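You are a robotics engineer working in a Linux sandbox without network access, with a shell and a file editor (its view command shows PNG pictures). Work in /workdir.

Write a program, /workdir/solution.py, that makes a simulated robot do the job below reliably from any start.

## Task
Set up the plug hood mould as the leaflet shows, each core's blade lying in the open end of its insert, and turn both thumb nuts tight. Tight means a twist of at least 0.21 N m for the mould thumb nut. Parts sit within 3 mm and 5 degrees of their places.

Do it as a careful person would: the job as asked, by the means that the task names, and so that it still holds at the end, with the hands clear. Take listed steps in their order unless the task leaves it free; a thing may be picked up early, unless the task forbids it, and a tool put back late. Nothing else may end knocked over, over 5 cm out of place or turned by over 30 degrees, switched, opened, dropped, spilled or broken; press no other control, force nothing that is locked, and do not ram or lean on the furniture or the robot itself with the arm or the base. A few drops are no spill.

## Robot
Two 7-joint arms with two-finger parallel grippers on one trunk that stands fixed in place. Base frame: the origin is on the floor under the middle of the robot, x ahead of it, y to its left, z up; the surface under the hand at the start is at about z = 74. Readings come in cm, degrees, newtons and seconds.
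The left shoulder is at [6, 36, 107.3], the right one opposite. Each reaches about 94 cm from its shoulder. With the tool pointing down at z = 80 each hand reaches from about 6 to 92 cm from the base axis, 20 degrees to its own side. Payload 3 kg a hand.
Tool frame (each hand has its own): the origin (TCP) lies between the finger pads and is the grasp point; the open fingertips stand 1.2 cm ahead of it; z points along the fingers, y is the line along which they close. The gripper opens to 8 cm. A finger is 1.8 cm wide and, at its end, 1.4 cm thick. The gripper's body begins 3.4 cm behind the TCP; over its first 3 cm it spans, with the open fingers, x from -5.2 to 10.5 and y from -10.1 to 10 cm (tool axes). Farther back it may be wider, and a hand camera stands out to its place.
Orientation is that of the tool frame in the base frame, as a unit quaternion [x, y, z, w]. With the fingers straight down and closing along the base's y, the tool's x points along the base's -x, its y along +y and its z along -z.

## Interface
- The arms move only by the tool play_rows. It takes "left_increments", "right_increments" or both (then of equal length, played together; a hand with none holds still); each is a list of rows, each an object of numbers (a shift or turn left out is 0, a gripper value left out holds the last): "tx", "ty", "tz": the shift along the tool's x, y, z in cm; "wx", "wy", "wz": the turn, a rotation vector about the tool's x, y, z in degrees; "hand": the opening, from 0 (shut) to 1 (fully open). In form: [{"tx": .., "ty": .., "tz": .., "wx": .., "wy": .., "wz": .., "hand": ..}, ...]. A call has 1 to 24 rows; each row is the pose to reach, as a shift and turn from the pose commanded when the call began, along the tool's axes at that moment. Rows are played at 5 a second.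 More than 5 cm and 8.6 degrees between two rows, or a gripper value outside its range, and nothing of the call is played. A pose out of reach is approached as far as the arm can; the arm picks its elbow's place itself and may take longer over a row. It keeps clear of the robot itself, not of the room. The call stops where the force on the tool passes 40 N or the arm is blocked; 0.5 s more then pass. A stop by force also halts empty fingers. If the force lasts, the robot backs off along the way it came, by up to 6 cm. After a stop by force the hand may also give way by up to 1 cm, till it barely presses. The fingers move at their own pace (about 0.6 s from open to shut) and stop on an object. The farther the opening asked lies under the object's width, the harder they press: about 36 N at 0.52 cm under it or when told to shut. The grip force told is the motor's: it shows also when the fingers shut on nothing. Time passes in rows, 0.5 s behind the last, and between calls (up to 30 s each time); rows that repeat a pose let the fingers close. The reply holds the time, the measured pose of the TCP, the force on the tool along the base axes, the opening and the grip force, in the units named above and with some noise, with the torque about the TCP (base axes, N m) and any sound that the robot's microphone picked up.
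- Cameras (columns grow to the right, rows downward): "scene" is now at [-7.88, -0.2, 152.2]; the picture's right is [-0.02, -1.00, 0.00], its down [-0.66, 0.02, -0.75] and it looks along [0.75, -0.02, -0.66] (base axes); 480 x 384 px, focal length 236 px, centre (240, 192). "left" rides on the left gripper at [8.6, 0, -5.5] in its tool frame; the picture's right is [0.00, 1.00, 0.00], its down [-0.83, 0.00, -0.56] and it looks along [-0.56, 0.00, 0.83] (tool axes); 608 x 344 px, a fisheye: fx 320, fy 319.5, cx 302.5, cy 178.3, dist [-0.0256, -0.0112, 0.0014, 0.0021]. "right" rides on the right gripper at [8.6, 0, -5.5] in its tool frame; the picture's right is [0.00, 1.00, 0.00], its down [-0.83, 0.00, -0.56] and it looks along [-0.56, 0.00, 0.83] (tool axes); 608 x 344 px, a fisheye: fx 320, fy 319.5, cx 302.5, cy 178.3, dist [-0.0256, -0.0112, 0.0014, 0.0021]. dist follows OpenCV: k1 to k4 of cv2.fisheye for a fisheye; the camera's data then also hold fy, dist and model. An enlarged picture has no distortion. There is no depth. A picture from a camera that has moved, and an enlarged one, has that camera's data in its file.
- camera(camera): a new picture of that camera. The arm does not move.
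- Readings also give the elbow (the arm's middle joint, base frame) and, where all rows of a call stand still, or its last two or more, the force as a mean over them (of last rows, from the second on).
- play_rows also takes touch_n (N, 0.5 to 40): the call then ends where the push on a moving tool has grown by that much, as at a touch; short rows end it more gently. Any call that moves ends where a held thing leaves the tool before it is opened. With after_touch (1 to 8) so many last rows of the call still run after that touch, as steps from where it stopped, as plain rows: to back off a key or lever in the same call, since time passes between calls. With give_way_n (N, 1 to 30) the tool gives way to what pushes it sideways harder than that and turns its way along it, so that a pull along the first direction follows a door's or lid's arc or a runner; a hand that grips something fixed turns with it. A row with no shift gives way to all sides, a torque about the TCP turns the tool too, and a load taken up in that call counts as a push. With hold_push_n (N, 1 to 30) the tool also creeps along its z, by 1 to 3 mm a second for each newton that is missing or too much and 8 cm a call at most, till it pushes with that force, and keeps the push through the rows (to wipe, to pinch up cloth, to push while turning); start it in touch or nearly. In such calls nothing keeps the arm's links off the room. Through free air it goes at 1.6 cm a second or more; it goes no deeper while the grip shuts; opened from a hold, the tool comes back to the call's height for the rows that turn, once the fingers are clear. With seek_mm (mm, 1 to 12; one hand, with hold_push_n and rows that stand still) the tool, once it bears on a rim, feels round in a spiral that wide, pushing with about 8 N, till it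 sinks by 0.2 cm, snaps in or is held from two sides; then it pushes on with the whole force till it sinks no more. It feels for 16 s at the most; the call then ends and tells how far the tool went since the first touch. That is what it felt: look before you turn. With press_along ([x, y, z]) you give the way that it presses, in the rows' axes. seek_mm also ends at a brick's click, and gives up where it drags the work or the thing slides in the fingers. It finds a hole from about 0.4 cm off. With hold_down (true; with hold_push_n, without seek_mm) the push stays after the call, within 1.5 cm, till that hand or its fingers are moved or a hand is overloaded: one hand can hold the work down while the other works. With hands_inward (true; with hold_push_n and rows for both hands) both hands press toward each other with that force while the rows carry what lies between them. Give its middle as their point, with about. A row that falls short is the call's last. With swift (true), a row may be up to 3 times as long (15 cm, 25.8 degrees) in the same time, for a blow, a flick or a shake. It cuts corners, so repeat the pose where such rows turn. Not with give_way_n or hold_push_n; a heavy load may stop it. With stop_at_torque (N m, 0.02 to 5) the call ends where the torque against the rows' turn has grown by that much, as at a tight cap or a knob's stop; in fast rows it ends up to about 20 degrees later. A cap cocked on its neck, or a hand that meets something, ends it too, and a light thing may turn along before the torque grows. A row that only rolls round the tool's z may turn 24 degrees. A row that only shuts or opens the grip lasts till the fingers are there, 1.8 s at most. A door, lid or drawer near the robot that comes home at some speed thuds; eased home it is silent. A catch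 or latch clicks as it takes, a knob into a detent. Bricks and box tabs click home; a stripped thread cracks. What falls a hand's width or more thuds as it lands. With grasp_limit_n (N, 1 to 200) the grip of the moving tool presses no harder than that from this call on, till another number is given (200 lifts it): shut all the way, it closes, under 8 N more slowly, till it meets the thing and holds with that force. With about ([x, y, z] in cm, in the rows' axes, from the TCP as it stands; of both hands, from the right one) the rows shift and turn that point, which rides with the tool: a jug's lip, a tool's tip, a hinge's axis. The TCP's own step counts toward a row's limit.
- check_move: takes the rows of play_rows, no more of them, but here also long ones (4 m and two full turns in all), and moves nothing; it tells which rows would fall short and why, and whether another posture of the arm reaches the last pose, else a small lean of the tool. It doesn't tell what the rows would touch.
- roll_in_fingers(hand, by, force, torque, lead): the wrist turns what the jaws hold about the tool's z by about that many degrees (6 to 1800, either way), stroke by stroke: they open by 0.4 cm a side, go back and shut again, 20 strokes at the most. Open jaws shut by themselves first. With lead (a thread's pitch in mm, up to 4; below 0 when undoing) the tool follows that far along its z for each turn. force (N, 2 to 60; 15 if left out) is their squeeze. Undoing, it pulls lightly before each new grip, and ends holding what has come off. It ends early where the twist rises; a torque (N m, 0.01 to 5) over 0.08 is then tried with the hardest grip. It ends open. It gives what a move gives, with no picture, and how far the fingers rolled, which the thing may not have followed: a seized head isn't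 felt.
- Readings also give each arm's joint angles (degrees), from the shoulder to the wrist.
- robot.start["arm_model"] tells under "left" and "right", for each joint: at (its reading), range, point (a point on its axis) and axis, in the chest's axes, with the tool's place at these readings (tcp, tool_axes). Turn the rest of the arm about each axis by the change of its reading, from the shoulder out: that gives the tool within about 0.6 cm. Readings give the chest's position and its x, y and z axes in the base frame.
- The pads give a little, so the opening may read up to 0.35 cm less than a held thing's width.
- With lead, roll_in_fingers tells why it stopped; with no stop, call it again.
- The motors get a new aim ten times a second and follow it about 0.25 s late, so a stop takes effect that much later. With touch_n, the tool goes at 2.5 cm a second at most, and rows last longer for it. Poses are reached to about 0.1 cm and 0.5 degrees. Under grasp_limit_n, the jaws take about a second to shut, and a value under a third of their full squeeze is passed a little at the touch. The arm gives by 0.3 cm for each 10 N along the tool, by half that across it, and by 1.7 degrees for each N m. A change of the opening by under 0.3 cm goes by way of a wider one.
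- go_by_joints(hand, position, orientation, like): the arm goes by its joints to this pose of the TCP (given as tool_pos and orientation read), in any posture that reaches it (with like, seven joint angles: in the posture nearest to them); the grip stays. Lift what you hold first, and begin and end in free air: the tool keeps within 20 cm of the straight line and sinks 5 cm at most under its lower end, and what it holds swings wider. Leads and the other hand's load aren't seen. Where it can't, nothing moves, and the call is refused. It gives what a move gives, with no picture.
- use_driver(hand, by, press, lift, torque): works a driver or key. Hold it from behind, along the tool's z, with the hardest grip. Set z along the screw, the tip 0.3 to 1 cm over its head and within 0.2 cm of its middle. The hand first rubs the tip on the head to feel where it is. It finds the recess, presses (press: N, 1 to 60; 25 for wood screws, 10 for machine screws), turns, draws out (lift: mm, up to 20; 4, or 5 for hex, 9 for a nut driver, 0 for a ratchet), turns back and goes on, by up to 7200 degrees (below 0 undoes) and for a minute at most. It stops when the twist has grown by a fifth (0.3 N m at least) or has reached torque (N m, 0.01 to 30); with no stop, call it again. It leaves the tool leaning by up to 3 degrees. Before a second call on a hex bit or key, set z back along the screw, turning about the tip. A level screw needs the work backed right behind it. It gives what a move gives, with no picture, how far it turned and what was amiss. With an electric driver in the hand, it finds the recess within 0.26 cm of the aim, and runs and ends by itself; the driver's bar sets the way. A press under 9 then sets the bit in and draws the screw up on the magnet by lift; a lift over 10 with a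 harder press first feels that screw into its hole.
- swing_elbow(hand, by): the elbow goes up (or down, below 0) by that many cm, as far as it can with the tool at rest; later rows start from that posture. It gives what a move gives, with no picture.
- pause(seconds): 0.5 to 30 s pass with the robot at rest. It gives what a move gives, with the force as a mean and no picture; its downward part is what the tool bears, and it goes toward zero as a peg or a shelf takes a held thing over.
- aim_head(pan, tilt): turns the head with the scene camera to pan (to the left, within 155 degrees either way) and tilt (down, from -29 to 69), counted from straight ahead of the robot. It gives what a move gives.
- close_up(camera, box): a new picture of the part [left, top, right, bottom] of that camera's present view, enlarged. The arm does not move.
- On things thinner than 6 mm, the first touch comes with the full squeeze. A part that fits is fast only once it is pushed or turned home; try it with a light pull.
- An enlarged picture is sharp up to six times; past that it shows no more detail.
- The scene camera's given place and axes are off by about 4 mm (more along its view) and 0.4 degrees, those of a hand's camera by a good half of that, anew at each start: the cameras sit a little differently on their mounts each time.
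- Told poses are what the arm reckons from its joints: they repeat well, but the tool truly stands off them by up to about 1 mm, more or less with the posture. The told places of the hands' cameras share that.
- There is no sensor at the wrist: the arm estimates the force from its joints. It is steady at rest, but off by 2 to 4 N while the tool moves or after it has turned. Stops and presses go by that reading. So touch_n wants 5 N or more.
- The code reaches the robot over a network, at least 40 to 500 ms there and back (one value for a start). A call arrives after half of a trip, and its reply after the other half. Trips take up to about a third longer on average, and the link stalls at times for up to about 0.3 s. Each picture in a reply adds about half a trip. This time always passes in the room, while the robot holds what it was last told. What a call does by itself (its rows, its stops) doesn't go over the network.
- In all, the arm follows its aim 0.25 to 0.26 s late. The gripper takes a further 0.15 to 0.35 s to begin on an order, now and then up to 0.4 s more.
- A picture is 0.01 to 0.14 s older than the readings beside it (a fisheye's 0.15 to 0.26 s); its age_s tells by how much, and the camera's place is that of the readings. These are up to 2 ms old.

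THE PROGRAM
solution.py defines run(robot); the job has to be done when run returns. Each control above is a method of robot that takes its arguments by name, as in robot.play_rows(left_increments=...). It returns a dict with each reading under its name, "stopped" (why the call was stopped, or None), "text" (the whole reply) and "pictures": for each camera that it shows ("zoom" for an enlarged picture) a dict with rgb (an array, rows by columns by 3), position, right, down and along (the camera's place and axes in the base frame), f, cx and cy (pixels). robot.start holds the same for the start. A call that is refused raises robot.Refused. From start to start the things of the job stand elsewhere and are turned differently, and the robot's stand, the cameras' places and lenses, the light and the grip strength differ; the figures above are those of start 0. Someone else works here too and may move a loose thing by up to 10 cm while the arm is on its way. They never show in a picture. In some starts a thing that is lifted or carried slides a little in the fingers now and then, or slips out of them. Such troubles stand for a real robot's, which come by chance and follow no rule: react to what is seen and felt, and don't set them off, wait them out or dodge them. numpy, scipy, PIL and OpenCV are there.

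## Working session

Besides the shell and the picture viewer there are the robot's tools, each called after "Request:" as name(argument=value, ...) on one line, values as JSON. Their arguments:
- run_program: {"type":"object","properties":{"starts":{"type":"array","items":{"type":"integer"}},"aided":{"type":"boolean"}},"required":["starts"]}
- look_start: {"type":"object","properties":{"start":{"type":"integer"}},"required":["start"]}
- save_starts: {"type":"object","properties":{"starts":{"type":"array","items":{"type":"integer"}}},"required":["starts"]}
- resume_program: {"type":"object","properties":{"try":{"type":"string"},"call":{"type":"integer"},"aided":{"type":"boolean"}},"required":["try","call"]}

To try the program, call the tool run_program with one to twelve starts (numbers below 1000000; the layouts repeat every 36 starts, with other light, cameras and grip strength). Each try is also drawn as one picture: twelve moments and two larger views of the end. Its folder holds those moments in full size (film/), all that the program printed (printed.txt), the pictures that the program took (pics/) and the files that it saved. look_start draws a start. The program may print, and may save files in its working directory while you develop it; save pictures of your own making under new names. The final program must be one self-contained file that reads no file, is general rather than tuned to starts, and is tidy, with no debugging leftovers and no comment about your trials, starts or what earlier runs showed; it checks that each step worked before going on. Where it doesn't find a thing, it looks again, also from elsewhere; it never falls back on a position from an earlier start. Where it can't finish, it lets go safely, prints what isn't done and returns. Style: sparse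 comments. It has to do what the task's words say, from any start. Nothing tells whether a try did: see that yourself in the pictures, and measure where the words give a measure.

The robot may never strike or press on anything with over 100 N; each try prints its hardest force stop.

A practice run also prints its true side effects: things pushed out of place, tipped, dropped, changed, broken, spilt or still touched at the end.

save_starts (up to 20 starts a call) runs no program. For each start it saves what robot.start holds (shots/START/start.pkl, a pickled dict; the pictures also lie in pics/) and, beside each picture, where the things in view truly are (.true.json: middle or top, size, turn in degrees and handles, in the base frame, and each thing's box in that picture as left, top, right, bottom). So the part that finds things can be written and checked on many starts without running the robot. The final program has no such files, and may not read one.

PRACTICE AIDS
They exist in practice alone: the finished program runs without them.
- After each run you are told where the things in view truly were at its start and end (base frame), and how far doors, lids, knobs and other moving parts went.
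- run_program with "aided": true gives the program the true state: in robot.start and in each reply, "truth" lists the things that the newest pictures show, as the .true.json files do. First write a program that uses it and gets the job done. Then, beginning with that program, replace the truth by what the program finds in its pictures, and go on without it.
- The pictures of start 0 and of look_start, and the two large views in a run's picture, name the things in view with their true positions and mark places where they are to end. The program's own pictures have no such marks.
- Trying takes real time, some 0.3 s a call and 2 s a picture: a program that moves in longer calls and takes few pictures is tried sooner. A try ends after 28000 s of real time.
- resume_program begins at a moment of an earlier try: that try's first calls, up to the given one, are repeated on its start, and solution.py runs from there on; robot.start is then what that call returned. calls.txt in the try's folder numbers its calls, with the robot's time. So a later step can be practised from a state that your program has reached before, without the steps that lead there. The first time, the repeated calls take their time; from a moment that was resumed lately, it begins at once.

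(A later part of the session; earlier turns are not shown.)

```bash
cd /workdir && cat src/h_run.py src/d_find.py
```

```text
# ---------------------------------------------------------------- the job

STROKE, TIGHT_TORQUE = 285, 0.3
THREAD_RUN = 0.75  # a nut slides down its stud to this height above the plate, where the thread takes
NUT_TOOL = shift(z=2.05) @ DOWN  # high enough for the fingertips to pass over the guide pin
TAPS = [radius * turn("z", angle)[:2, 0] for radius, step in ((0, 360), (0.13, 60), (0.25, 30)) for angle in range(0, 360, step)]
EMPTY, MOST_SETBACKS = 0.15, 24


class Job(Scout):
    def __init__(self, robot):
        super().__init__(robot)
        self.move, self.lost_at = None, None
        self.nut = None  # a nut that is on its stud but not tight yet: the arm, its final pose, and how far it has to go

    def hover_over(self, arm, move):
        """A pose above the grip from which to look, shifted aside where things are close."""
        joints, others = arm.posture(move.pick), self.others(move.thing)

        def ease(offset):
            pose = shift(*offset) @ move.pick
            room = self.room(pose, fingers(5), arm.links(joints) + offset, others)
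            return (room / ROOMY).min() - 0.1 * np.hypot(*offset[:2]) + (arm.posture(pose) is not None)

        offsets = grid([0, -1, 1], [0, -1, 1], [HOVER])
        return shift(*offsets[0] if joints is None else max(offsets, key=ease)) @ move.pick

    def approach(self, things, planner):
        """Brings a hand over the easiest of the things. Gives the move to make with it, or None."""
        for looks in range(5):
            move = easiest(map(planner, things))
            if not move:
                return None
            distance, angle = separation(move.arm.pose, shift(z=HOVER) @ move.pick)
            if not looks or distance > 2.5 or angle > 17:
                self.travel(move.arm, self.hover_over(move.arm, move), max(move.opening, 5))
                if looks < 3:
                    things = [self.inspect(move.arm, move.thing)]
                    continue
            return move

    def next_move(self, seat):
        things = [thing for thing in self.loose if thing.kind == seat.kind]
        if not things:
            raise Setback(f"no {seat.kind} is in sight")
        things = [thing for thing in things if self.perched(thing) and self.bolster.gap(thing.middle[None], 5) < 5] or things
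        move = self.approach(things, lambda thing: self.plan(thing, seat))
        if not move:
            neighbours = [other for other in self.loose if any(0 < np.linalg.norm(other.middle - thing.middle) - 1
                                                               < thing.shape.radius + 5 for thing in things)]
            move = self.approach(neighbours, lambda thing: self.relocation(thing, alike(thing.kind, thing.pose)[0]))
        if not move:
            self.decoys += [thing.middle for thing in things]
            self.inspected = [thing for thing in self.inspected if thing not in things]
            raise Setback(f"no {seat.kind} is within reach")
        return move

    def check_grip(self):
        hold = self.move.hold
        if not EMPTY < self.move.arm.opening < hold.width + 0.3 + 3 * abs(hold.slant[1, 2]):
            raise Setback(f"the {self.move.thing.kind} is not in the fingers")

    def pick(self, move):
        arm, thing, self.move = move.arm, move.thing, move
        above = self.hover_over(arm, move)
        arm.play(between(arm.pose, above, 1) + [above] * 3, move.opening)
        for height, stride in ((3, 0.5), (0, 0.5), (0, 0.2)):
            if height or separation(arm.pose, move.pick)[0] > 0.25:
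                arm.feel(shift(z=height) @ move.pick, stride, 8)
        if separation(arm.pose, move.pick)[0] > 0.25:
            raise Setback(f"the fingers met something on the way to the {thing.kind}")
        arm.glide(move.pick)
        self.loose.remove(thing)
        if move.way == "push":
            return
        arm.set_opening(0)
        self.check_grip()
        off = untwist(inverse(arm.pose) @ move.pick) * (1, 0, 1, 0, 1, 0)
        self.load = Thing(thing.kind, twist(off) @ inverse(move.hold.pose))
        if move.way != "drag":
            arm.glide(shift(z=3) @ arm.pose, 1)
            self.check_grip()

    def let_go(self, arm, opening):
        arm.set_opening(opening)
        self.load = None
        arm.glide(shift(z=HOVER) @ arm.pose, 0.8)

    def set_down(self, arm, target, release):
        self.travel(arm, shift(z=1.5) @ target @ inverse(self.load.pose))
        spins = range(-45, 46, 3) if "core" in self.load.kind else ()
        self.regard_load(arm, arm.look(carry(arm.pose, self.load.middle), 7), arm.jaws, spins)
        goal = target @ inverse(self.load.pose)
        arm.glide(shift(z=0.8) @ goal, 0.5)
        arm.lower(shift(z=0.1) @ goal, 0.05)
        self.loose.append(Thing(self.load.kind, target))
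        self.inspected.append(self.loose[-1])
        self.let_go(arm, release)

    def draw_near(self, move):
        move.arm.feel(shift(*move.target[:2, 3] - move.thing.pose[:2, 3], 0.05) @ move.arm.pose, 0.5, 15)
        slide = (move.arm.pose - move.pick)[:3, 3] * (1, 1, 0)
        pose = shift(*slide) @ move.thing.pose
        if move.way == "push":
            move.arm.glide(shift(*-0.5 * unit(slide)) @ move.arm.pose)
            pose = pushed(move.thing, move.pick[:3, 3], slide - 0.5 * unit(slide))
        self.loose.append(Thing(move.thing.kind, pose))
        self.let_go(move.arm, move.release)

    def insert(self, move, seat):
        """Lowers the held part into its seat. Gives the seat's pose as this hand sees it and how far short it stopped."""
        arm, place = move.arm, inverse(self.bolster.pose) @ move.target
        home, entered = {"top plate": (0.2, 0.3), "thumb nut": (1, 1.6)}.get(seat.kind, (0.12, 0.4))
        self.travel(arm, shift(z=seat.depth + 1.1) @ move.target @ inverse(self.load.pose))
        for taps in (1, 1, 7, len(TAPS)):
            target = self.aim(arm, seat) @ place
            goal = target @ inverse(self.load.pose)
            distance, angle = separation(goal, move.target @ move.hold.pose)
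            if (distance > 0.4 or angle > 3) and not self.effort(arm, goal, Thing(seat.kind, target), [move.release], self.others(None))[1]:
                raise Setback(f"the {seat.kind} has slid in the fingers")
            for tap in TAPS[:taps] if separation(arm.pose, goal)[1] < 2.5 else ():
                arm.glide(shift(*tap, seat.depth + 0.3) @ goal, 0.4)
                short = arm.lower(shift(*tap) @ goal, home)
                self.check_grip()
                note("short", arm.pose[:3, 3] - goal[:3, 3], tap)
                if short < entered:
                    return shift(*tap) @ target, short
                if short > seat.depth + 0.6 and taps > 1:
                    raise Setback(f"something lies in the place of the {seat.kind}")
                arm.glide(shift(z=seat.depth + 0.4 - short) @ arm.pose, 0.4)
            arm.glide(shift(z=seat.depth + 0.9) @ goal, 0.5)
        raise Setback(f"the {seat.kind} does not go in")

    def install(self, seat):
        move = self.next_move(seat)
        self.pick(move)
        if move.way == "seat":
            target, short = self.insert(move, seat)
            if seat.kind == "thumb nut":
                if short < THREAD_RUN / 2:
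                    raise Setback("the thumb nut meets no thread")
                self.nut, self.load = (move.arm, target, min(short, THREAD_RUN)), None
                return
            self.let_go(move.arm, move.release)
            seated, seen = self.view_seat(move.arm, seat)
            if not seated:
                self.loose += [seen] if seen else []
                self.inspected.append(seen)
                raise Setback(f"the {seat.kind} does not sit in its place")
            self.tick_off(seat)
        elif move.way == "shift":
            self.set_down(move.arm, move.target, move.release)
        else:
            self.draw_near(move)
        self.shifts += move.way != "seat"
        if self.shifts > 5:
            raise Setback(f"no good grip on the {seat.kind} is found")

    def tighten(self, seat):
        """Runs the nut down in long strokes, then turns it until the wrist feels it tight."""
        arm, target, short = self.nut

        def tool(rise):
            return shift(*target[:3, 3] + UP * max(rise, 0)) @ turn("z", heading(arm.pose @ DOWN)) @ NUT_TOOL

        def stroke(degrees, rise, stride):
            arm.roll(arm.roll_to_middle() - degrees / 2, 4)
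            arm.glide(tool(rise))
            arm.set_opening(0)
            if arm.opening < 2:
                self.nut = None
                raise Setback("the thumb nut is not on its stud")
            arm.roll(degrees, 0, stride)

        if separation(arm.pose, tool(short))[0] > 2:
            target = self.due.pose
            self.travel(arm, tool(HOVER), 5)
            target = self.aim(arm, seat) @ seat.pose
            arm.glide(tool(3))
            for _ in range(2):
                arm.feel(tool(short), 0.4)
            if separation(arm.pose, tool(short))[0] > 0.3:
                raise Setback("the fingers met something on the way to the thumb nut")
        for done in range(int(short / (THREAD_PITCH * STROKE / 360))):
            self.nut = arm, target, short - (done + 1) * THREAD_PITCH * STROKE / 360
            stroke(STROKE, self.nut[2] - 0.1, 20)
        for _ in range(6):
            arm.roll(arm.roll_to_middle(), 4)
            arm.glide(tool(0))
            if arm.turn_until(TIGHT_TORQUE):
                break
        else:
            arm.set_opening(0)
            if not arm.feel(shift(z=3) @ arm.pose, 0.3):
                self.nut, self.load = None, Thing(seat.kind, inverse(NUT_TOOL))
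            raise Setback("the thumb nut does not get tight")
        stroke(70, 0, 10)
        self.let_go(arm, 4.2)
        if not self.view_seat(arm, seat)[0]:
            self.nut = arm, target, 0.3
            raise Setback("the thumb nut is not down on the plate")
        self.nut = None
        self.tick_off(seat)

    def tick_off(self, seat):
        self.done.append(seat)
        self.setbacks, self.shifts, self.decoys = [], 0, []

    def free_hand(self):
        """Puts down whatever the working hand holds and takes the hand away."""
        arm = self.active
        if not arm:
            return
        arm.rest()
        if self.load and arm.opening < EMPTY:
            self.load, self.lost_at = None, arm.pose[:3, 3]
        if not self.load and arm.opening > EMPTY and arm.squeeze > 5:
            arm.set_opening(arm.opening + 1)
        if arm.pose[2, 3] < self.level + 9:
            arm.feel(shift(z=3.5) @ arm.pose, 0.5, 20)
        if self.load:
            held, hold = Thing(self.load.kind, arm.pose @ self.load.pose), self.move.hold._replace(pose=inverse(self.load.pose))
            targets = self.free_poses(held, self.move.target)
            _, target, release = min((self.landing(arm, held, one, arm.pose, targets) for one in (hold, self.move.hold)),
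                                     key=lambda option: option[0])
            if target is None:
                raise Setback(f"there is nowhere to put the {held.kind} down")
            self.set_down(arm, target, release)
        self.park()

    def recover(self, seat):
        """Looks the bench over again, with the hands' cameras too where a part is missing or doubtful."""
        earlier_loss = self.lost_at
        self.free_hand()
        self.survey(self.overview(), None if self.nut else seat.kind)
        guesses = [thing for thing in self.loose if thing.kind == seat.kind]
        doubtful = [thing for thing in guesses if thing not in self.inspected and (thing.score < 0.48 or len(self.decoys) > 1)]
        missing = sum(other.kind == seat.kind for other in SEATS[len(self.done):]) > len(guesses) - len(doubtful)
        if missing and not self.nut and (len(self.setbacks) % 2 or not guesses or self.lost_at is not earlier_loss):
            self.loose = [thing for thing in self.loose if thing not in doubtful]
            if not self.search(seat.kind, self.bolster.middle if self.lost_at is None else self.lost_at):
                self.loose += doubtful
                if not guesses or len(self.setbacks) % 9 == 0:
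                    self.decoys = []  # one of them may have been the part after all

    def work(self):
        troubled = False
        while len(self.done) < len(SEATS) and len(self.setbacks) < MOST_SETBACKS:
            seat = SEATS[len(self.done)]
            try:
                if self.head_mend is None:
                    self.begin()
                elif troubled:
                    self.recover(seat)
                elif self.nut:
                    self.tighten(seat)
                else:
                    self.install(seat)
                troubled = False
            except (Setback, self.robot.Refused) as trouble:
                print(f"Setback with the {seat.kind}: {trouble}")
                self.setbacks.append((self.active, self.bound_for))
                troubled = True

    def finish(self):
        for _ in range(3):
            try:
                self.free_hand()
            except (Setback, self.robot.Refused) as trouble:
                print(f"Setback while clearing the hands: {trouble}")
        left = [seat.kind for seat in SEATS[len(self.done):]]
        print("Not done: " + ", ".join(left) if left else "The mould is set up and both thumb nuts are tight.")


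def run(robot):
    job = Job(robot)
    try:
        job.work()
    finally:
        job.finish()
# ---------------------------------------------------------------- searching

COARSE = (0.5, 0.35, 0.25, 0.15, 0.1)


def best_of(things, count):
    return sorted(things, key=lambda thing: -thing.score)[:count]


def scan(view, kind, attitudes, centre, half, step=0.25):
    """Likely places within a rectangle on a level surface."""
    cell = min(24 * step, max(half))
    cells = grid(*[(np.arange(np.ceil(h / cell)) - (np.ceil(h / cell) - 1) / 2) * 2 * cell for h in half], [0])
    found = [thing for at in cells for thing in sweep_around(view, kind, attitudes, centre + at, cell, step, 3)]
    return [thing for thing in found if (np.abs(thing.middle - centre)[:2] < np.add(half, 0.3)).all()]


def find_fixture(view, kind, yaws, centre, half, known=(), least=0.33, **freedom):
    attitudes = [turn("z", yaw) for yaw in yaws]
    rough = clear_of(known, best_of(scan(view, kind, attitudes, centre, half, 0.5), 30), 3)
    nearer = [thing for r in rough for thing in sweep_around(view, kind, attitudes, r.pose[:3, 3], 2.5, count=2)]
    found = best_of([settle([view], thing, reaches=COARSE, **freedom) for thing in best_of(nearer, 4)], 1)
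    return found[0] if found and found[0].score > least else None


def find_leaflets(view, bolster):
    """The leaflets are the white sheets that lean back behind the work."""
    white = cv2.morphologyEx(view.rgb.min(2), cv2.MORPH_CLOSE, np.ones((5, 5)))
    white /= np.percentile(white, 97)
    slope, across, up = turn("y", 30), np.linspace(-20, 20, 14), np.linspace(0.5, 12, 7)
    inside = carry(slope, np.vstack([grid([0], across, [0.35]), grid([0], [-20.65, 20.65], up)]))
    outside = np.vstack([grid([-0.5], across, [0]), carry(slope, grid([0], [-21.35, 21.35], up))])
    places = grid(np.arange(12, 42, 0.4), np.arange(-75, 40, 0.4), [0])
    inner, outer = (sample(white, view.project(carry(bolster.pose, places[:, None] + p))) for p in (inside, outside))
    contrast, found = np.clip((inner - outer) / 0.15, -1, 1).mean(1) * np.median(inner, axis=1), []
    while contrast.max() > 0.36 and len(found) < 2:
        place = places[contrast.argmax()]
        found.append(settle([view], Thing("leaflet", bolster.pose @ shift(*place)), reaches=(1.2, 0.8) + COARSE))
        contrast[np.abs(places[:, 1] - place[1]) < 42] = 0
    return found


def overlap(a, b):
    if np.linalg.norm(a.middle - b.middle) > a.shape.radius + b.shape.radius:
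        return False
    return any(one.gap(carry(other.pose, np.vstack([other.shape.points, other.shape.skin])), 0) < -0.25
               for one, other in ((a, b), (b, a)))


def agree(a, b):
    return np.linalg.norm(a.middle - b.middle) < 0.6 and abs(a.tilt - b.tilt) < 10 and abs(a.pose[:3, 2] @ b.pose[:3, 2]) > 0.98


def clear_of(known, things, count=None):
    return list(itertools.islice((thing for thing in things if not any(overlap(thing, other) for other in known)), count))


def reversals(things):
    """An insert or a pin has much the same outline both ways round."""
    things = [thing for thing in things if thing.score > 0.25]
    return ([Thing(t.kind, about(t.middle, turn("z", 180)) @ t.pose) for t in things if "insert" in t.kind]
            + [Thing(t.kind, t.pose @ about(t.shape.middle, turn("x", 180))) for t in things if t.kind == "guide pin"])


def pin_score(view, pin, known):
    """Two edges of something else go on beyond the pin's ends, and lack the sheen of a lying pin between them."""
    echo = max(support(view, Thing(pin.kind, pin.pose @ shift(z=z)), known)[0] for z in (-3, 3))
    across = np.cross(pin.pose[:3, 2], unit(pin.middle - view.eye))
    patch = view.project(pin.middle + grid(np.linspace(-0.33, 0.33, 7), np.linspace(-1.2, 1.2, 9)) @ (unit(across), pin.pose[:3, 2]))
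    sheen = np.ptp(np.median(sample(view.tone, patch.reshape(7, 9, 2)).mean(2), axis=1)) / max(np.linalg.norm(across), 0.65)
    return (pin.score + 0.1 - 0.7 * echo) * (0.6 + 0.4 * ramp(sheen, 0.6, 1.5) if 45 < pin.tilt < 135 else 1)


def candidates(view, kind, rests, centre, half, known, count=8):
    """Fitted guesses for a part on a level surface, clear of the known things."""
    found = []
    for rest in rests:
        rough = best_of(scan(view, kind, attitudes_of(kind, rest), centre, half), 60)
        for thing in rough:
            thing.score *= colour_match(view, thing)
        found += [settle([view], thing, known) for thing in clear_of(known, best_of(rough, 60), count)]
    found += [settle([view], thing, known) for thing in reversals(found)]
    for pin in found if kind == "guide pin" else ():
        pin.score = pin_score(view, pin, known)
    return found


def tumbled(view, kind, centre, span, known):
    """Fitted guesses for a part that leans on something, at any angle, near the centre."""
    attitudes = []
    for tilt in range(15, 180, 15):
        spins = [0] if kind in ROUND else np.linspace(0, 360, 4 * round(5 * np.sin(np.radians(tilt))), endpoint=False)
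        attitudes += [turn("z", yaw) @ turn("y", tilt) @ turn("z", spin) @ shift(*-SHAPES[kind].middle)
                      for yaw in range(0, 360, 15) for spin in spins]
    rough = [thing for first in range(5) for thing in sweep_around(view, kind, attitudes[first::5], centre, span, 0.3, 8)]
    for thing in rough:
        thing.score *= colour_match(view, thing)
    found = [settle([view], thing, known, COARSE, 0.5, 0.15) for thing in best_of(discounted(view, rough, known), 16)]
    flips = [Thing(kind, thing.pose @ about(thing.shape.middle, turn(axis, 180))) for thing in best_of(found, 4) for axis in "xyz"]
    found += [settle([view], thing, known, rise=0.3, lean=0.1) for thing in flips]
    return [thing for thing in clear_of([other for other in known if other.kind != "bolster"], found)
            if abs(thing.middle[2] - centre[2]) < 2 and any(other.gap(carry(thing.pose, thing.shape.corners), 1) < 0.5 for other in known)]


def discounted(view, things, known):
    """Lowers the scores of guesses by what they owe to the edges of known things."""
    def marks(thing):
        others = [other for other in known if other is not thing and in_line(view.eye, thing, other)]
        _, pixels, normals, lengths, _ = traced(view, thing.shape, inverse(view.pose) @ thing.pose, others)
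        return np.c_[pixels, 5 * normals[:, 0] ** 2 - 5 * normals[:, 1] ** 2, 10 * normals.prod(1)], lengths

    taken = KDTree(np.vstack([marks(other)[0] for other in known]))
    for thing in things:
        mine, lengths = marks(thing)
        owed = lengths @ (taken.query(mine)[0] < 1 + 0.16 * view.scale(thing.middle))
        thing.score, thing.evidence = thing.score - 0.5 * owed / (lengths.sum() + 0.4), thing.evidence - 0.5 * owed
    return things


def convincing(thing):
    return thing.evidence > {"top plate": 15, "guide pin": 2.4 if thing.tilt > 10 else 1.2}.get(thing.kind, 5)


def choose(found, wanted, eye, least=0.3, odds_of_fallen=0.7):
    """The most plausible of the guesses: none in another's place, and no more of a kind than are wanted."""
    def clash(a, b):
        alike = abs(a.shape.radius - b.shape.radius) < 3
        return overlap(a, b) or alike and np.linalg.norm(np.cross(a.middle - b.middle, unit(a.middle - eye))) < 0.9

    chosen = []
    for thing in sorted(found, key=lambda t: -t.evidence * t.score * (1 if t.tilt < 10 else odds_of_fallen)):
        if (thing.score > least and thing.evidence > 1 and sum(other.kind == thing.kind for other in chosen) < wanted[thing.kind]
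                and not any(clash(thing, other) for other in chosen)):
            chosen.append(thing)
    return chosen


def calibrate(views, sightings, bolster, mount_spread, bolster_spread):
    """The error of a camera's mount and the bolster's pose, from views and where each of them put the bolster."""
    spread, corners = np.r_[mount_spread, bolster_spread], bolster.shape.corners[:8]

    def model(x):
        return [(view, bolster.shape, inverse(view.told @ twist(x[:6])) @ bolster.pose @ twist(x[6:]), ()) for view in views]

    def misfit(x):
        return np.concatenate([(view.pixels(carry(seen, corners)) - view.project(carry(sighting.pose, corners))).ravel()
                               for (view, _, seen, _), sighting in zip(model(x), sightings)] + [3 * x / spread])

    x = adjust(model, spread, (0.25, 0.15, 0.1, 0.07), least_squares(misfit, np.zeros(12), x_scale=spread).x)
    return twist(x[:6]), Thing("bolster", bolster.pose @ twist(x[6:]))
```

```bash
cd /workdir && cat src/f_plan.py
```

```text
# ---------------------------------------------------------------- planning

Seat = namedtuple("Seat", "kind pose depth")  # the pose on the bolster, and from how far above it the part is guided
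Hold = namedtuple("Hold", "pose width cost slant")  # the tool in the part's frame, and its further slant while it closes
Move = namedtuple("Move", "cost arm thing hold pick opening target release way")  # way: seat, shift, drag or push

SEATS = [Seat(kind, shift(x, side * y, z), depth) for kind, x, y, z, depth in [
    ("brass insert", ROW_X, POCKET_Y[1], FLOOR, 1.0),
    ("copper insert", ROW_X, POCKET_Y[0], FLOOR, 1.0),
    ("wide core", SOCKET_X, POCKET_Y[1], FLOOR, 1.0),
    ("slim core", SOCKET_X, POCKET_Y[0], FLOOR, 1.0),
    ("guide pin", ROW_X, PIN_Y, FLOOR, 1.0),
    ("top plate", ROW_X, 0, PLATE_TOP - 1.6, 3.4),
    ("sprue bush", ROW_X, 0, PLATE_TOP - 1.1, 1.1),
    ("thumb nut", ROW_X, STUD_Y, PLATE_TOP, STUD_TOP - PLATE_TOP)] for side in (-1, 1)[:PARTS[kind]]]

# Two opposite faces of a part: a frame between them with y across, the width, their extent in x and z, the best point.
Grip = namedtuple("Grip", "frame width face best cost")
CROSSWISE, LENGTHWISE, ENDWISE = np.eye(4), turn("z", 90), turn("x", 90)
POOR_HOLD = 2.6  # from this cost on, a part is rather drawn along the bench than lifted


def core_grips(blade):
    grips = [Grip(CROSSWISE, 1.6, (-0.8, 0.8, 0, 3.2), (0, 2.6), 0), Grip(LENGTHWISE, 1.6, (-0.8, 0.8, 3, 3.2), (0, 3.3), 0.7),
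             Grip(shift(1.8) @ LENGTHWISE, 5.2, (-blade, blade, 1.9, 2.1), (0, 2), 0.7),
             Grip(shift(z=1.6) @ ENDWISE, 3.2, (-0.8, 0.8, -0.8, 0.8), (0, 0), 0.2)]
    for x in (3, 4.1):
        grips.append(Grip(CROSSWISE, 2 * blade, (2.8, 4.4, 1.9, 2.1), (x, 2), x / 2))
        grips.append(Grip(shift(z=2) @ ENDWISE, 0.48, (2.8, 4.4, -blade, blade), (x, 0), x / 3))
        for askew in (turn("z", angle) for angle in (-36, -24, -12, 12, 24, 36)):
            width = (2 * blade + 2.2 * abs(askew[1, 0])) / askew[0, 0]
            grips.append(Grip(shift(x) @ askew, width, (-0.2, 0.2, 1.8, 2.2), (0, 2), POOR_HOLD + x / 10))
    for askew in (turn("z", angle) for angle in (-45, -22, 22, 45)):
        grips.append(Grip(askew, 1.6 * np.abs(askew[0, :2]).sum(), (0, 0, 0.3, 3.1), (0, 2.5), 1.6))
    return grips


INSERT_GRIPS = [Grip(LENGTHWISE, 4, (-1.2, 1.2, 0, 2), (0, 1.6), 0), Grip(CROSSWISE, 2.4, (-2, 2, 0, 2), (0, 1.6), 0.2),
                Grip(shift(z=1) @ ENDWISE, 2, (-2, 2, -1.2, 1.2), (0, 0), 0.8)]
GRIPS = {"brass insert": INSERT_GRIPS, "copper insert": INSERT_GRIPS, "wide core": core_grips(0.58),
         "slim core": core_grips(0.33), "guide pin": [Grip(CROSSWISE, 1.2, (0, 0, 0.3, 3.3), (0, 2.8), 0)],
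         "top plate": [Grip(LENGTHWISE, 4.4, (x - 0.3, x + 0.3, 0.4, 1.3), (x, 1.5), abs(x) / 10) for x in (0, -7, 7, -11, 11)],
         "sprue bush": [Grip(CROSSWISE, 2.8, (0, 0, 1.1, 2.45), (0, 2.1), 0),
                        Grip(shift(z=1.23) @ ENDWISE, 2.45, (-0.5, 0.5, -0.5, 0.5), (0, 0), 0.8)],
         "thumb nut": [Grip(CROSSWISE, 3, (0, 0, 0.53, 1.57), (0, 1.4), 0),
                       Grip(shift(z=0.79) @ ENDWISE, 1.57, (-0.6, 0.6, -0.6, 0.6), (0, 0), 0.8)]}
PAD, PAD_HALF, HOVER, MOST_LEAN = 0.33, 0.875, 6.0, 68
TIGHT, ROOMY = np.array([0.06, 0.12, 0.1]), np.array([0.6, 2.0, 3.0])  # room for the fingers, the hand and the arm


def bite(pads, attitude, face):
    """How deeply square pads with these middles overlap the face."""
    low, high, axes = np.array(face[::2]), np.array(face[1::2]), attitude[:3:2, :3:2]
    off, half = pads[..., ::2] - (low + high) / 2, (high - low) / 2
    return np.minimum(PAD_HALF + half @ np.abs(axes) - np.abs(off @ axes), PAD_HALF * np.abs(axes[0]).sum() + half - np.abs(off)).min(-1)


def holds_between(kind, floors, square, step):
    """Holds that keep the fingers above two planes of the part's frame: the surface it leaves and the one it goes to."""
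    holds, ticks = [], np.arange(-22, 13) * 0.1
    offsets = grid([0] if square and kind in ("top plate", "thumb nut") else ticks[10:], [0], ticks)
    for grip in GRIPS[kind]:
        if abs(wrap(4 * heading(grip.frame))) > 1 and (square or floors[:, 2].min() < 0.99):
            continue  # a grip askew only serves to move a standing part
        points, planes = offsets + (grip.best[0], 0, grip.best[1]), floors @ grip.frame
        points = points[bite(points, np.eye(4), grip.face) > 0]
        heights, astray = points @ planes[:, :3].T + planes[:, 3], np.linalg.norm(points[:, ::2] - grip.best, axis=1)
        slants = [0] if square else np.arange(-22.5, 23, step) * (0.55 if grip.width > 2 else 1.3)
        for flip, pitch, slant in itertools.product((0, 180), np.arange(0, 360, step), slants):
            attitude = turn("z", flip) @ turn("y", pitch)
            ups = planes[:, :3] @ (attitude @ turn("x", slant))[:3, :3]
            if ups[:, 2].max() > -np.cos(np.radians(MOST_LEAN)):
                continue
            free = heights + ((fingers(grip.width + 0.8 + 0.6 * bool(slant)) - UP * PAD) @ ups.T).min(0)
            uneven = grip.width / 2 * np.tan(np.radians(slant)) * attitude[:3, 2]
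            depth = bite(np.array([points - uneven, points + uneven]), attitude, grip.face).min(0)
            cost = (grip.cost + 0.4 * astray + 3 * np.maximum(PAD_HALF - depth, 0) + (1 + abs(slant) / 15) * bool(slant)
                    + 2 * np.maximum(0.3 - free, 0).sum(1))
            cost[(free.min(1) < 0.13) | (depth < 0.39)] = np.inf
            if cost.min() < np.inf:
                half = turn("x", slant / 2)  # the part may or may not square itself to slanted pads
                holds += [Hold(grip.frame @ shift(*points[i]) @ attitude @ half @ shift(z=-PAD), grip.width, cost[i],
                               about(UP * PAD, half)) for i in {(cost - k * free.sum(1)).argmin() for k in (0, 0.8, 5)}]
    return holds


def lean_of(tools):
    return np.degrees(np.arccos(np.clip(-tools[..., 2, 2], -1, 1)))


def alike(kind, pose):
    """The poses in which the part looks the same and has a level y axis if it is round."""
    if kind not in ROUND:
        return [pose, pose @ turn("z", 180)] if kind == "top plate" else [pose]
    if abs(pose[2, 2]) > 0.98:
        return [pose @ turn("z", spin - heading(pose)) for spin in range(0, 360, 15)]
    return [pose @ turn("z", np.degrees(np.arctan2(pose[2, 1], pose[2, 0])))]


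def pushed(thing, point, slide):
    """The pose to which a push through the point slides and turns the part."""
    lever = np.cross(point - thing.middle, unit(slide))[2]
    spin = lever * np.linalg.norm(slide) / (thing.shape.radius ** 2 + lever ** 2)
    return shift(*slide) @ about(point, turn("z", np.degrees(spin) if abs(lever) > 3 else 0)) @ thing.pose


def easiest(moves):
    return min(filter(None, moves), key=lambda move: move.cost, default=None)


class Bench:
    """What is known to stand where, and the ways of the hands among it."""

    def __init__(self, arms):
        self.arms, self.active, self.shifts = arms, None, 0
        self.level, self.bolster = BENCH_HEIGHT, None
        self.fixtures, self.loose, self.done = [], [], []
        self.setbacks = []  # for each one with the present part: the arm at work and the pose it was bound for

    @property
    def seated(self):
        return [Thing(seat.kind, self.bolster.pose @ seat.pose) for seat in self.done]

    @property
    def due(self):
        """The next part, as it is to sit."""
        seat = SEATS[len(self.done)]
        return Thing(seat.kind, self.bolster.pose @ seat.pose)

    @property
    def standing(self):
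        return [self.bolster] + self.fixtures + self.seated

    def perched(self, thing):
        return thing.low[2] > self.level + 0.5

    def gap(self, points, things, limit):
        low, high = points.min(0), points.max(0)
        for thing in things:
            if max((low - thing.high).max(), (thing.low - high).max()) < max(limit, 0):
                limit = thing.gap(points, limit)
        return limit

    def room(self, tool, near, links, things, limits=ROOMY):
        hand = carry(tool, HAND)
        return np.array([self.gap(carry(tool, near), things, limits[0]),
                         self.gap(hand, things, min(limits[1], hand[:, 2].min() - self.level)),
                         self.gap(links, things, min(limits[2] + LINK_RADIUS, links[:, 2].min() - self.level)) - LINK_RADIUS])

    def effort(self, arm, tool, part, openings, others):
        """How awkward it is to have the fingers round the part there, and the best of the openings."""
        best, hand = (np.inf, None), carry(tool, HAND)
        if hand[:, 2].min() < self.level + TIGHT[1] or self.gap(hand, others + [part], TIGHT[1]) < TIGHT[1]:
            return best
        distance, angle = separation(arm.pose, tool)
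        seed = arm.joints if distance < 9 and angle < 20 else None
        joints = arm.posture(tool, seed)
        if joints is None or arm.posture(shift(z=HOVER) @ tool, seed) is None:
            return best
        failures = sum(who is arm and np.less(separation(where, tool), (8, 12)).all() for who, where in self.setbacks)
        for rank, opening in enumerate(openings):
            tips = carry(tool, fingers(opening))
            if tips[:, 2].min() < self.level + 0.12 or part.gap(tips, 0.2) < 0.12:
                continue
            room = self.room(tool, fingers(opening), arm.links(joints), others)
            if (room > TIGHT).all():
                cramp = 1.5 * ((1 - room / ROOMY) ** 2).sum() + 20 * max(0.55 - room[1:].min(), 0)
                best = min(best, (arm.strain(joints) + cramp + 0.15 * rank + max(failures - 1, 0), opening))
            if room[0] >= ROOMY[0] or (room[1:] <= TIGHT[1:]).any():
                break
        return best

    def screened(self, arm, tool, part):
        """Whether something stands between the hand's camera and the part."""
        eye, top = carry(tool @ arm.mount, (0, 0, 0)) + 3 * UP, np.array([[*part.middle[:2], part.high[2] - 0.3]])
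        return any(other.gap(top, 1) > 0.65 and other.hides(top, eye, 0.6)[0] for other in self.standing)

    def others(self, thing):
        return self.standing + [other for other in self.loose if other is not thing]

    def landing(self, arm, thing, hold, start, targets):
        """The easiest target for a held part: the effort, the target and the opening that lets go."""
        best = np.inf, None, None
        for turning, i in sorted((separation(start, pose @ hold.pose)[1] / 600, i) for i, pose in enumerate(targets)):
            if turning < best[0] and arm.reaches(targets[i] @ hold.pose):
                effort, release = self.effort(arm, targets[i] @ hold.pose, Thing(thing.kind, targets[i]),
                                              hold.width + np.array([1.2, 0.7, 0.4]), self.others(thing))
                if effort + turning < best[0]:
                    effort += 2 * self.screened(arm, targets[i] @ hold.pose, Thing(thing.kind, targets[i]))
                if effort + turning < best[0]:
                    best = effort + turning, targets[i], release
        return best

    def transfer(self, thing, targets, floor, way, ceiling=np.inf, step=7.5):
        """The easiest move with one grip to any of the targets, which are all tilted alike, if it costs under ceiling."""
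        starts, options, best = np.array(alike(thing.kind, thing.pose)), [], None
        floors = np.array([starts[0][2] - (0, 0, 0, thing.low[2]), targets[0][2] - (0, 0, 0, floor)])
        most = {"thumb nut": 1, "top plate": 8}.get(thing.kind, 62) if way == "seat" else MOST_LEAN
        for hold in holds_between(thing.kind, floors, way == "seat", step):
            picks, ends = starts[:(len(starts) + 1) // 2] @ hold.pose @ hold.slant, np.array(targets) @ hold.pose
            leans = np.array([lean_of(picks[0]), lean_of(ends[0])])
            if leans[1] > most or abs(hold.pose[1, 3]) > 3 and way != "drag":
                continue
            cost = hold.cost + (leans / 60 + (leans / 50) ** 2).sum() + ((leans[1] / 32) ** 2 if way == "seat" else 2.5)
            options += [(cost + 0.3 * (arm is not self.active), arm, hold, picks[arm.reaches(picks)])
                        for arm in self.arms if arm.reaches(picks).any() and arm.reaches(ends).any()]
        others = self.others(thing)
        for cost, arm, hold, picks in sorted(options, key=lambda option: option[0]):
            if cost >= ceiling:
                break
            if thing.shape.gap(carry(hold.pose @ inverse(hold.slant), fingers(hold.width + 0.5)), 0.1) < 0.1:
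                continue
            ways = []
            for tool in picks:
                effort, opening = self.effort(arm, tool, thing, hold.width + np.array([2.2, 1.4, 0.8]), others)
                ways.append((cost + effort + separation(arm.pose, tool)[1] / 400, tool, opening))
            cost, pick, opening = min(ways, key=lambda option: option[0])
            effort, target, release = self.landing(arm, thing, hold, pick, targets if cost < ceiling else [])
            if cost + effort < ceiling:
                best = Move(cost + effort, arm, thing, hold, pick, opening, target, release, way)
                ceiling = 0.93 * best.cost
        return best

    def free_poses(self, thing, attitude):
        """Poses at a free spot in front of the bolster, or beside it."""
        others, long = self.others(thing), thing.kind == "top plate"
        outline = grid([0], np.linspace(-12, 12, 13) if long else [0], [1])
        spots = carry(self.bolster.pose, grid(np.arange(-22, 5, 2), np.arange(-24, 25, 2), [0]))
        wish = 0.8 * carry(self.bolster.pose, (-18, 0, 0)) + 0.2 * thing.middle
        spot = max(spots, key=lambda at: 8 * self.gap(at + outline, others, 6) + 3 * self.gap(at + outline, self.standing, 13)
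                   - np.linalg.norm(at - wish))
        poses = [resting(thing.kind, turn("z", yaw) @ attitude) for yaw in range(0, 360, 180 if long else 15)]
        least = min(pose[0, 2] for pose in poses)  # a lying part is stood up most easily with its top toward the robot
        return [shift(spot[0], spot[1], self.level) @ pose for pose in poses if pose[0, 2] < least + 1.1]

    def slid_poses(self, thing, distance):
        """The poses that the part can be drawn to, that far toward the robot."""
        if self.perched(thing):
            return []
        others, outline = self.others(thing), carry(thing.pose, thing.shape.points)
        slides = [distance * turn("z", bearing)[:3, 0] for bearing in (180, 155, 205, 130, 230, 105, 255)]
        return [shift(*slide) @ thing.pose for slide in slides if self.gap(outline + slide, [self.bolster], 3) > 1.2
                and all(self.gap(outline + t * slide, others, 1) > 0.5 for t in np.linspace(0.2, 1, 6))]

    def seating(self, thing, seat):
        floor = seat.pose[2, 3] + self.level + (seat.depth if seat.depth < 2 else 0)
        return self.transfer(thing, alike(thing.kind, self.bolster.pose @ seat.pose), floor, "seat")

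    def relocation(self, thing, attitude, **search):
        return self.transfer(thing, self.free_poses(thing, attitude), self.level, "shift", **search)

    def drag(self, thing, seat):
        """A move that draws the plate nearer by one end, if it can to where its middle is within reach."""
        moves, place = [], self.loose.index(thing)
        for target in (pose for distance in (9, 7, 5.5, 4, 2.5) for pose in self.slid_poses(thing, distance)):
            move = self.transfer(thing, [target], self.level, "drag")
            if move:
                self.loose[place] = Thing(thing.kind, target)
                after = self.seating(self.loose[place], seat) or self.relocation(self.loose[place], np.eye(4))
                self.loose[place] = thing
                moves.append(move._replace(cost=move.cost + (after.cost if after else target[0, 3])))
        return easiest(moves)

    def dragged(self, move):
        """The same grip, used to draw the part out into the open without lifting it, where there is room for that."""
        thing, options = move.thing, [(np.inf, move)]
        for target in (pose for distance in (9, 6, 3.5) for pose in self.slid_poses(thing, distance)):
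            slide = target[:3, 3] - thing.pose[:3, 3]
            efforts = [self.effort(move.arm, shift(*part) @ move.pick, Thing(thing.kind, shift(*part) @ thing.pose), [move.opening],
                                   self.others(thing))[0] for part in np.linspace(slide / 6, slide, 6)]
            gain = slide @ unit(carry(self.bolster.pose, (-18, 0, 0)) - thing.middle)
            options.append((np.mean(efforts) - gain, move._replace(target=target, release=move.opening, way="drag")))
        return min(options, key=lambda option: option[0])[1]

    def push(self, thing, point, slide, opening, cost):
        """A move in which the shut fingers, or one finger of the open hand, slide the part along the bench."""
        best, others = None, self.others(thing)
        for pitch, askew, side in itertools.product((0, -15, 15, -30, 30, -45, 45), (0, -12, 12), (1, -1)):
            pick = turn("z", np.degrees(np.arctan2(slide[1], slide[0])) + 90 * side + askew) @ DOWN @ turn("y", pitch)
            pick[:3, 3] = point - carry(pick, (0, side * opening / 2, PAD))
            pick[2, 3] += self.level + 0.3 - carry(pick, fingers(opening))[:, 2].min()
            tips = carry(pick, fingers(opening))
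            pusher, backs = tips[(tips - point) @ unit(slide) < 4], np.outer(np.arange(thing.shape.radius + 3, -1, -0.15), -unit(slide))
            back = next((way for way in backs if thing.gap(pusher + way, 1) < 0.55), None)
            if back is None or thing.kind != "top plate" and thing.gap((tips + back)[tips[:, 2] < self.level + 1], 1) > 0.7:
                continue  # pushed so high up, it would tip over
            pick = shift(*back) @ pick
            for arm in (arm for arm in self.arms if arm.reaches(pick)):
                least = total = cost + abs(pitch) / 45 + abs(askew) / 30
                for part in np.linspace(0, 1.05 * slide, int(np.linalg.norm(slide) / 1.5) + 2):
                    total = max(total, least + self.effort(arm, shift(*part) @ pick, Thing(thing.kind, shift(*part) @ thing.pose),
                                                           [opening], others)[0])
                    if total >= (best.cost if best else np.inf):
                        break
                else:
                    best = Move(total, arm, thing, Hold(inverse(thing.pose) @ pick, opening, 0, np.eye(4)), pick, opening,
                                shift(*slide) @ thing.pose, opening, "push")
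        return best

    def rake(self, thing):
        """A push that draws the part out toward the open."""
        slides = [(pose - thing.pose)[:3, 3] for pose in self.slid_poses(thing, 7) + self.slid_poses(thing, 3.5)]
        bulk, inward = carry(thing.pose, thing.shape.skin.mean(0)), unit(carry(self.bolster.pose, (-18, 0, 0)) - thing.middle)
        return easiest(self.push(thing, bulk, slide, 8, 6 - 0.35 * slide @ inward) for slide in slides)

    def shove(self, thing):
        """A push that takes a part off the bolster's side or, if no finger gets in between, along it till it sticks out."""
        moves, others, outline = [], self.others(thing), carry(thing.pose, thing.shape.points)
        if self.perched(thing) or self.bolster.gap(outline, 3) > 2.2:
            return None
        least = min(self.gap(outline, others, 1), 0.4) - 0.3
        for way in (self.bolster.pose[:3, :3] @ turn("z", bearing)[:3, 0] for bearing in range(0, 360, 90)):
            edge = (carry(self.bolster.pose, self.bolster.shape.corners) @ way).max()
            outward = thing.middle @ way > edge
            for lever in np.array([0, -1, 1]) * (0.86 * thing.shape.radius if outward else 0.8):
                distance = 3.5 + abs(lever) / 5 if outward else edge + 4 - (outline @ way).max()
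                point = thing.middle + lever * np.cross(UP, way)
                if distance > 1 and all(self.gap(carry(pushed(thing, point, part), thing.shape.points), others, 1) > least
                                        for part in np.linspace(0, distance * way, 12)):
                    moves.append(self.push(thing, point, distance * way, 0.2, (6 if outward else 10) + (distance + abs(lever)) / 5))
        return easiest(moves)

    def righting(self, thing, attitude, ceiling=np.inf):
        """A move that turns the part to the attitude, or so nearly that it settles there when let go."""
        best, tilting = None, swing(attitude[2, :3], alike(thing.kind, thing.pose)[0][2, :3])
        for short in (0, 7.5, 15)[:1 if np.linalg.norm(tilting) < 1.2 else 2 if thing.kind == "guide pin" else 3]:
            move = self.relocation(thing, attitude @ twist(np.r_[0, 0, 0, -np.radians(short) * unit(tilting)]), ceiling=ceiling - short / 4)
            if move:
                best, ceiling = move, move.cost + short / 4
        return best

    def plan(self, thing, seat):
        """A move to the seat or, where no grip suits both ends, to a spot from which it goes better."""
        if thing.kind == "top plate" and self.bolster.gap(thing.middle[None], 5) < 4.2 and (move := self.shove(thing)):
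            return move
        move = self.seating(thing, seat)
        if not move or move.cost > 3:
            move = self.righting(thing, np.eye(4), move.cost - 1.5 * self.shifts if move else np.inf) or move
        if thing.kind == "top plate" and thing.tilt < 5 and (not move or move.cost > 7):
            return self.drag(thing, seat) or move or self.shove(thing)
        sides = [("y", 90), ("y", -90)] if thing.kind in ROUND else [("x", 90), ("x", -90), ("y", -90)]
        for side in sides + [("y", 180)] * int(thing.tilt < 172) if thing.tilt > 110 else ():
            move = move or self.righting(thing, turn(*side))
        if not move or thing.tilt < 5 and move.cost > 9:
            attitude = alike(thing.kind, thing.pose)[0]
            move = (not move and self.relocation(thing, attitude, ceiling=9)
                    or self.relocation(thing, attitude, ceiling=move.cost if move else np.inf, step=2.5) or move)
        if not move or move.hold.cost >= POOR_HOLD and angle_between(move.target[2, :3], thing.pose[2, :3]) < 5:
            move = easiest([move and self.dragged(move), self.rake(thing)])
        return move or self.shove(thing)

    def route(self, arm, goal, near):
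        """Poses that take the tool to the goal, as low as clears everything. near: the fingers and their load."""
        start, end = arm.pose, arm.posture(goal)
        if end is None:
            raise Setback("a pose is out of reach")
        roll = -arm.sign * np.degrees(end[6] - arm.joints[6] + (end[4] * np.cos(end[5]) - arm.joints[4] * np.cos(arm.joints[5])))
        front = carry(self.bolster.pose, (-6, 8 * arm.sign, 12))
        best = np.inf, None
        for via in (None, start[:3, 3], goal[:3, 3], (start[:3, 3] + goal[:3, 3]) / 2, front):
            corners = [start, start.copy(), goal.copy(), goal]
            if via is not None:
                corners[1][:3, 3] = corners[2][:3, 3] = via
            poses = [start] + [pose for a, b, hint in zip(corners, corners[1:], (None, roll, None))
                               if not np.allclose(a, b) for pose in between(a, b, 2.5, 7, hint)]
            best = min(best, self.lifted(arm, poses, near), key=lambda option: option[0])
            if best[0] < 12:
                break
        if best[1] is None:
            raise Setback("there is no clear way for the arm")
        return best[1]

    def lifted(self, arm, poses, near):
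        """Raises the poses over what is in the way. Gives a cost and the raised path."""
        things, wish = self.standing + self.loose, np.array([1.5, 2.0, 2.0])
        joints, lifts, squeeze = arm.joints, [], 0
        for i, pose in enumerate(poses):
            joints = arm.posture(pose, joints)
            if joints is None:
                return np.inf, None
            links, tried = arm.links(joints), []
            least = max(self.level + 4.6 - carry(pose, near)[:, 2].min(), 0)
            for lift in least + np.array([0, 1, 2, 3, 4, 5.5, 7, 9, 12, 15, 18, 22]):
                room = self.room(shift(z=lift) @ pose, near, links + UP * lift, things, wish)
                if room.min() > (0.3 if 0 < i < len(poses) - 1 else 0):
                    tried.append((lift + 16 * (1 - room / wish).max() ** 2, lift))
                if tried and min(tried)[0] < lift + 1:
                    break
            if not tried:
                return np.inf, None
            lifts.append(min(tried)[1])
            squeeze = max(squeeze, min(tried)[0] - lifts[-1])
        apart = np.abs(np.subtract.outer(np.arange(len(poses)), np.arange(len(poses))))
        lifts = np.maximum((np.array(lifts) - 0.7 * np.maximum(apart - 1, 0)).max(1), 0)
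        path = [poses[0]] + [shift(z=lift) @ pose for lift, pose in zip(lifts, poses)] + [poses[-1]]
        return (lifts.max() + 2 * squeeze + len(poses) / 15,
                [pose for a, b in zip(path, path[1:]) for pose in between(a, b, 2.8)])
```

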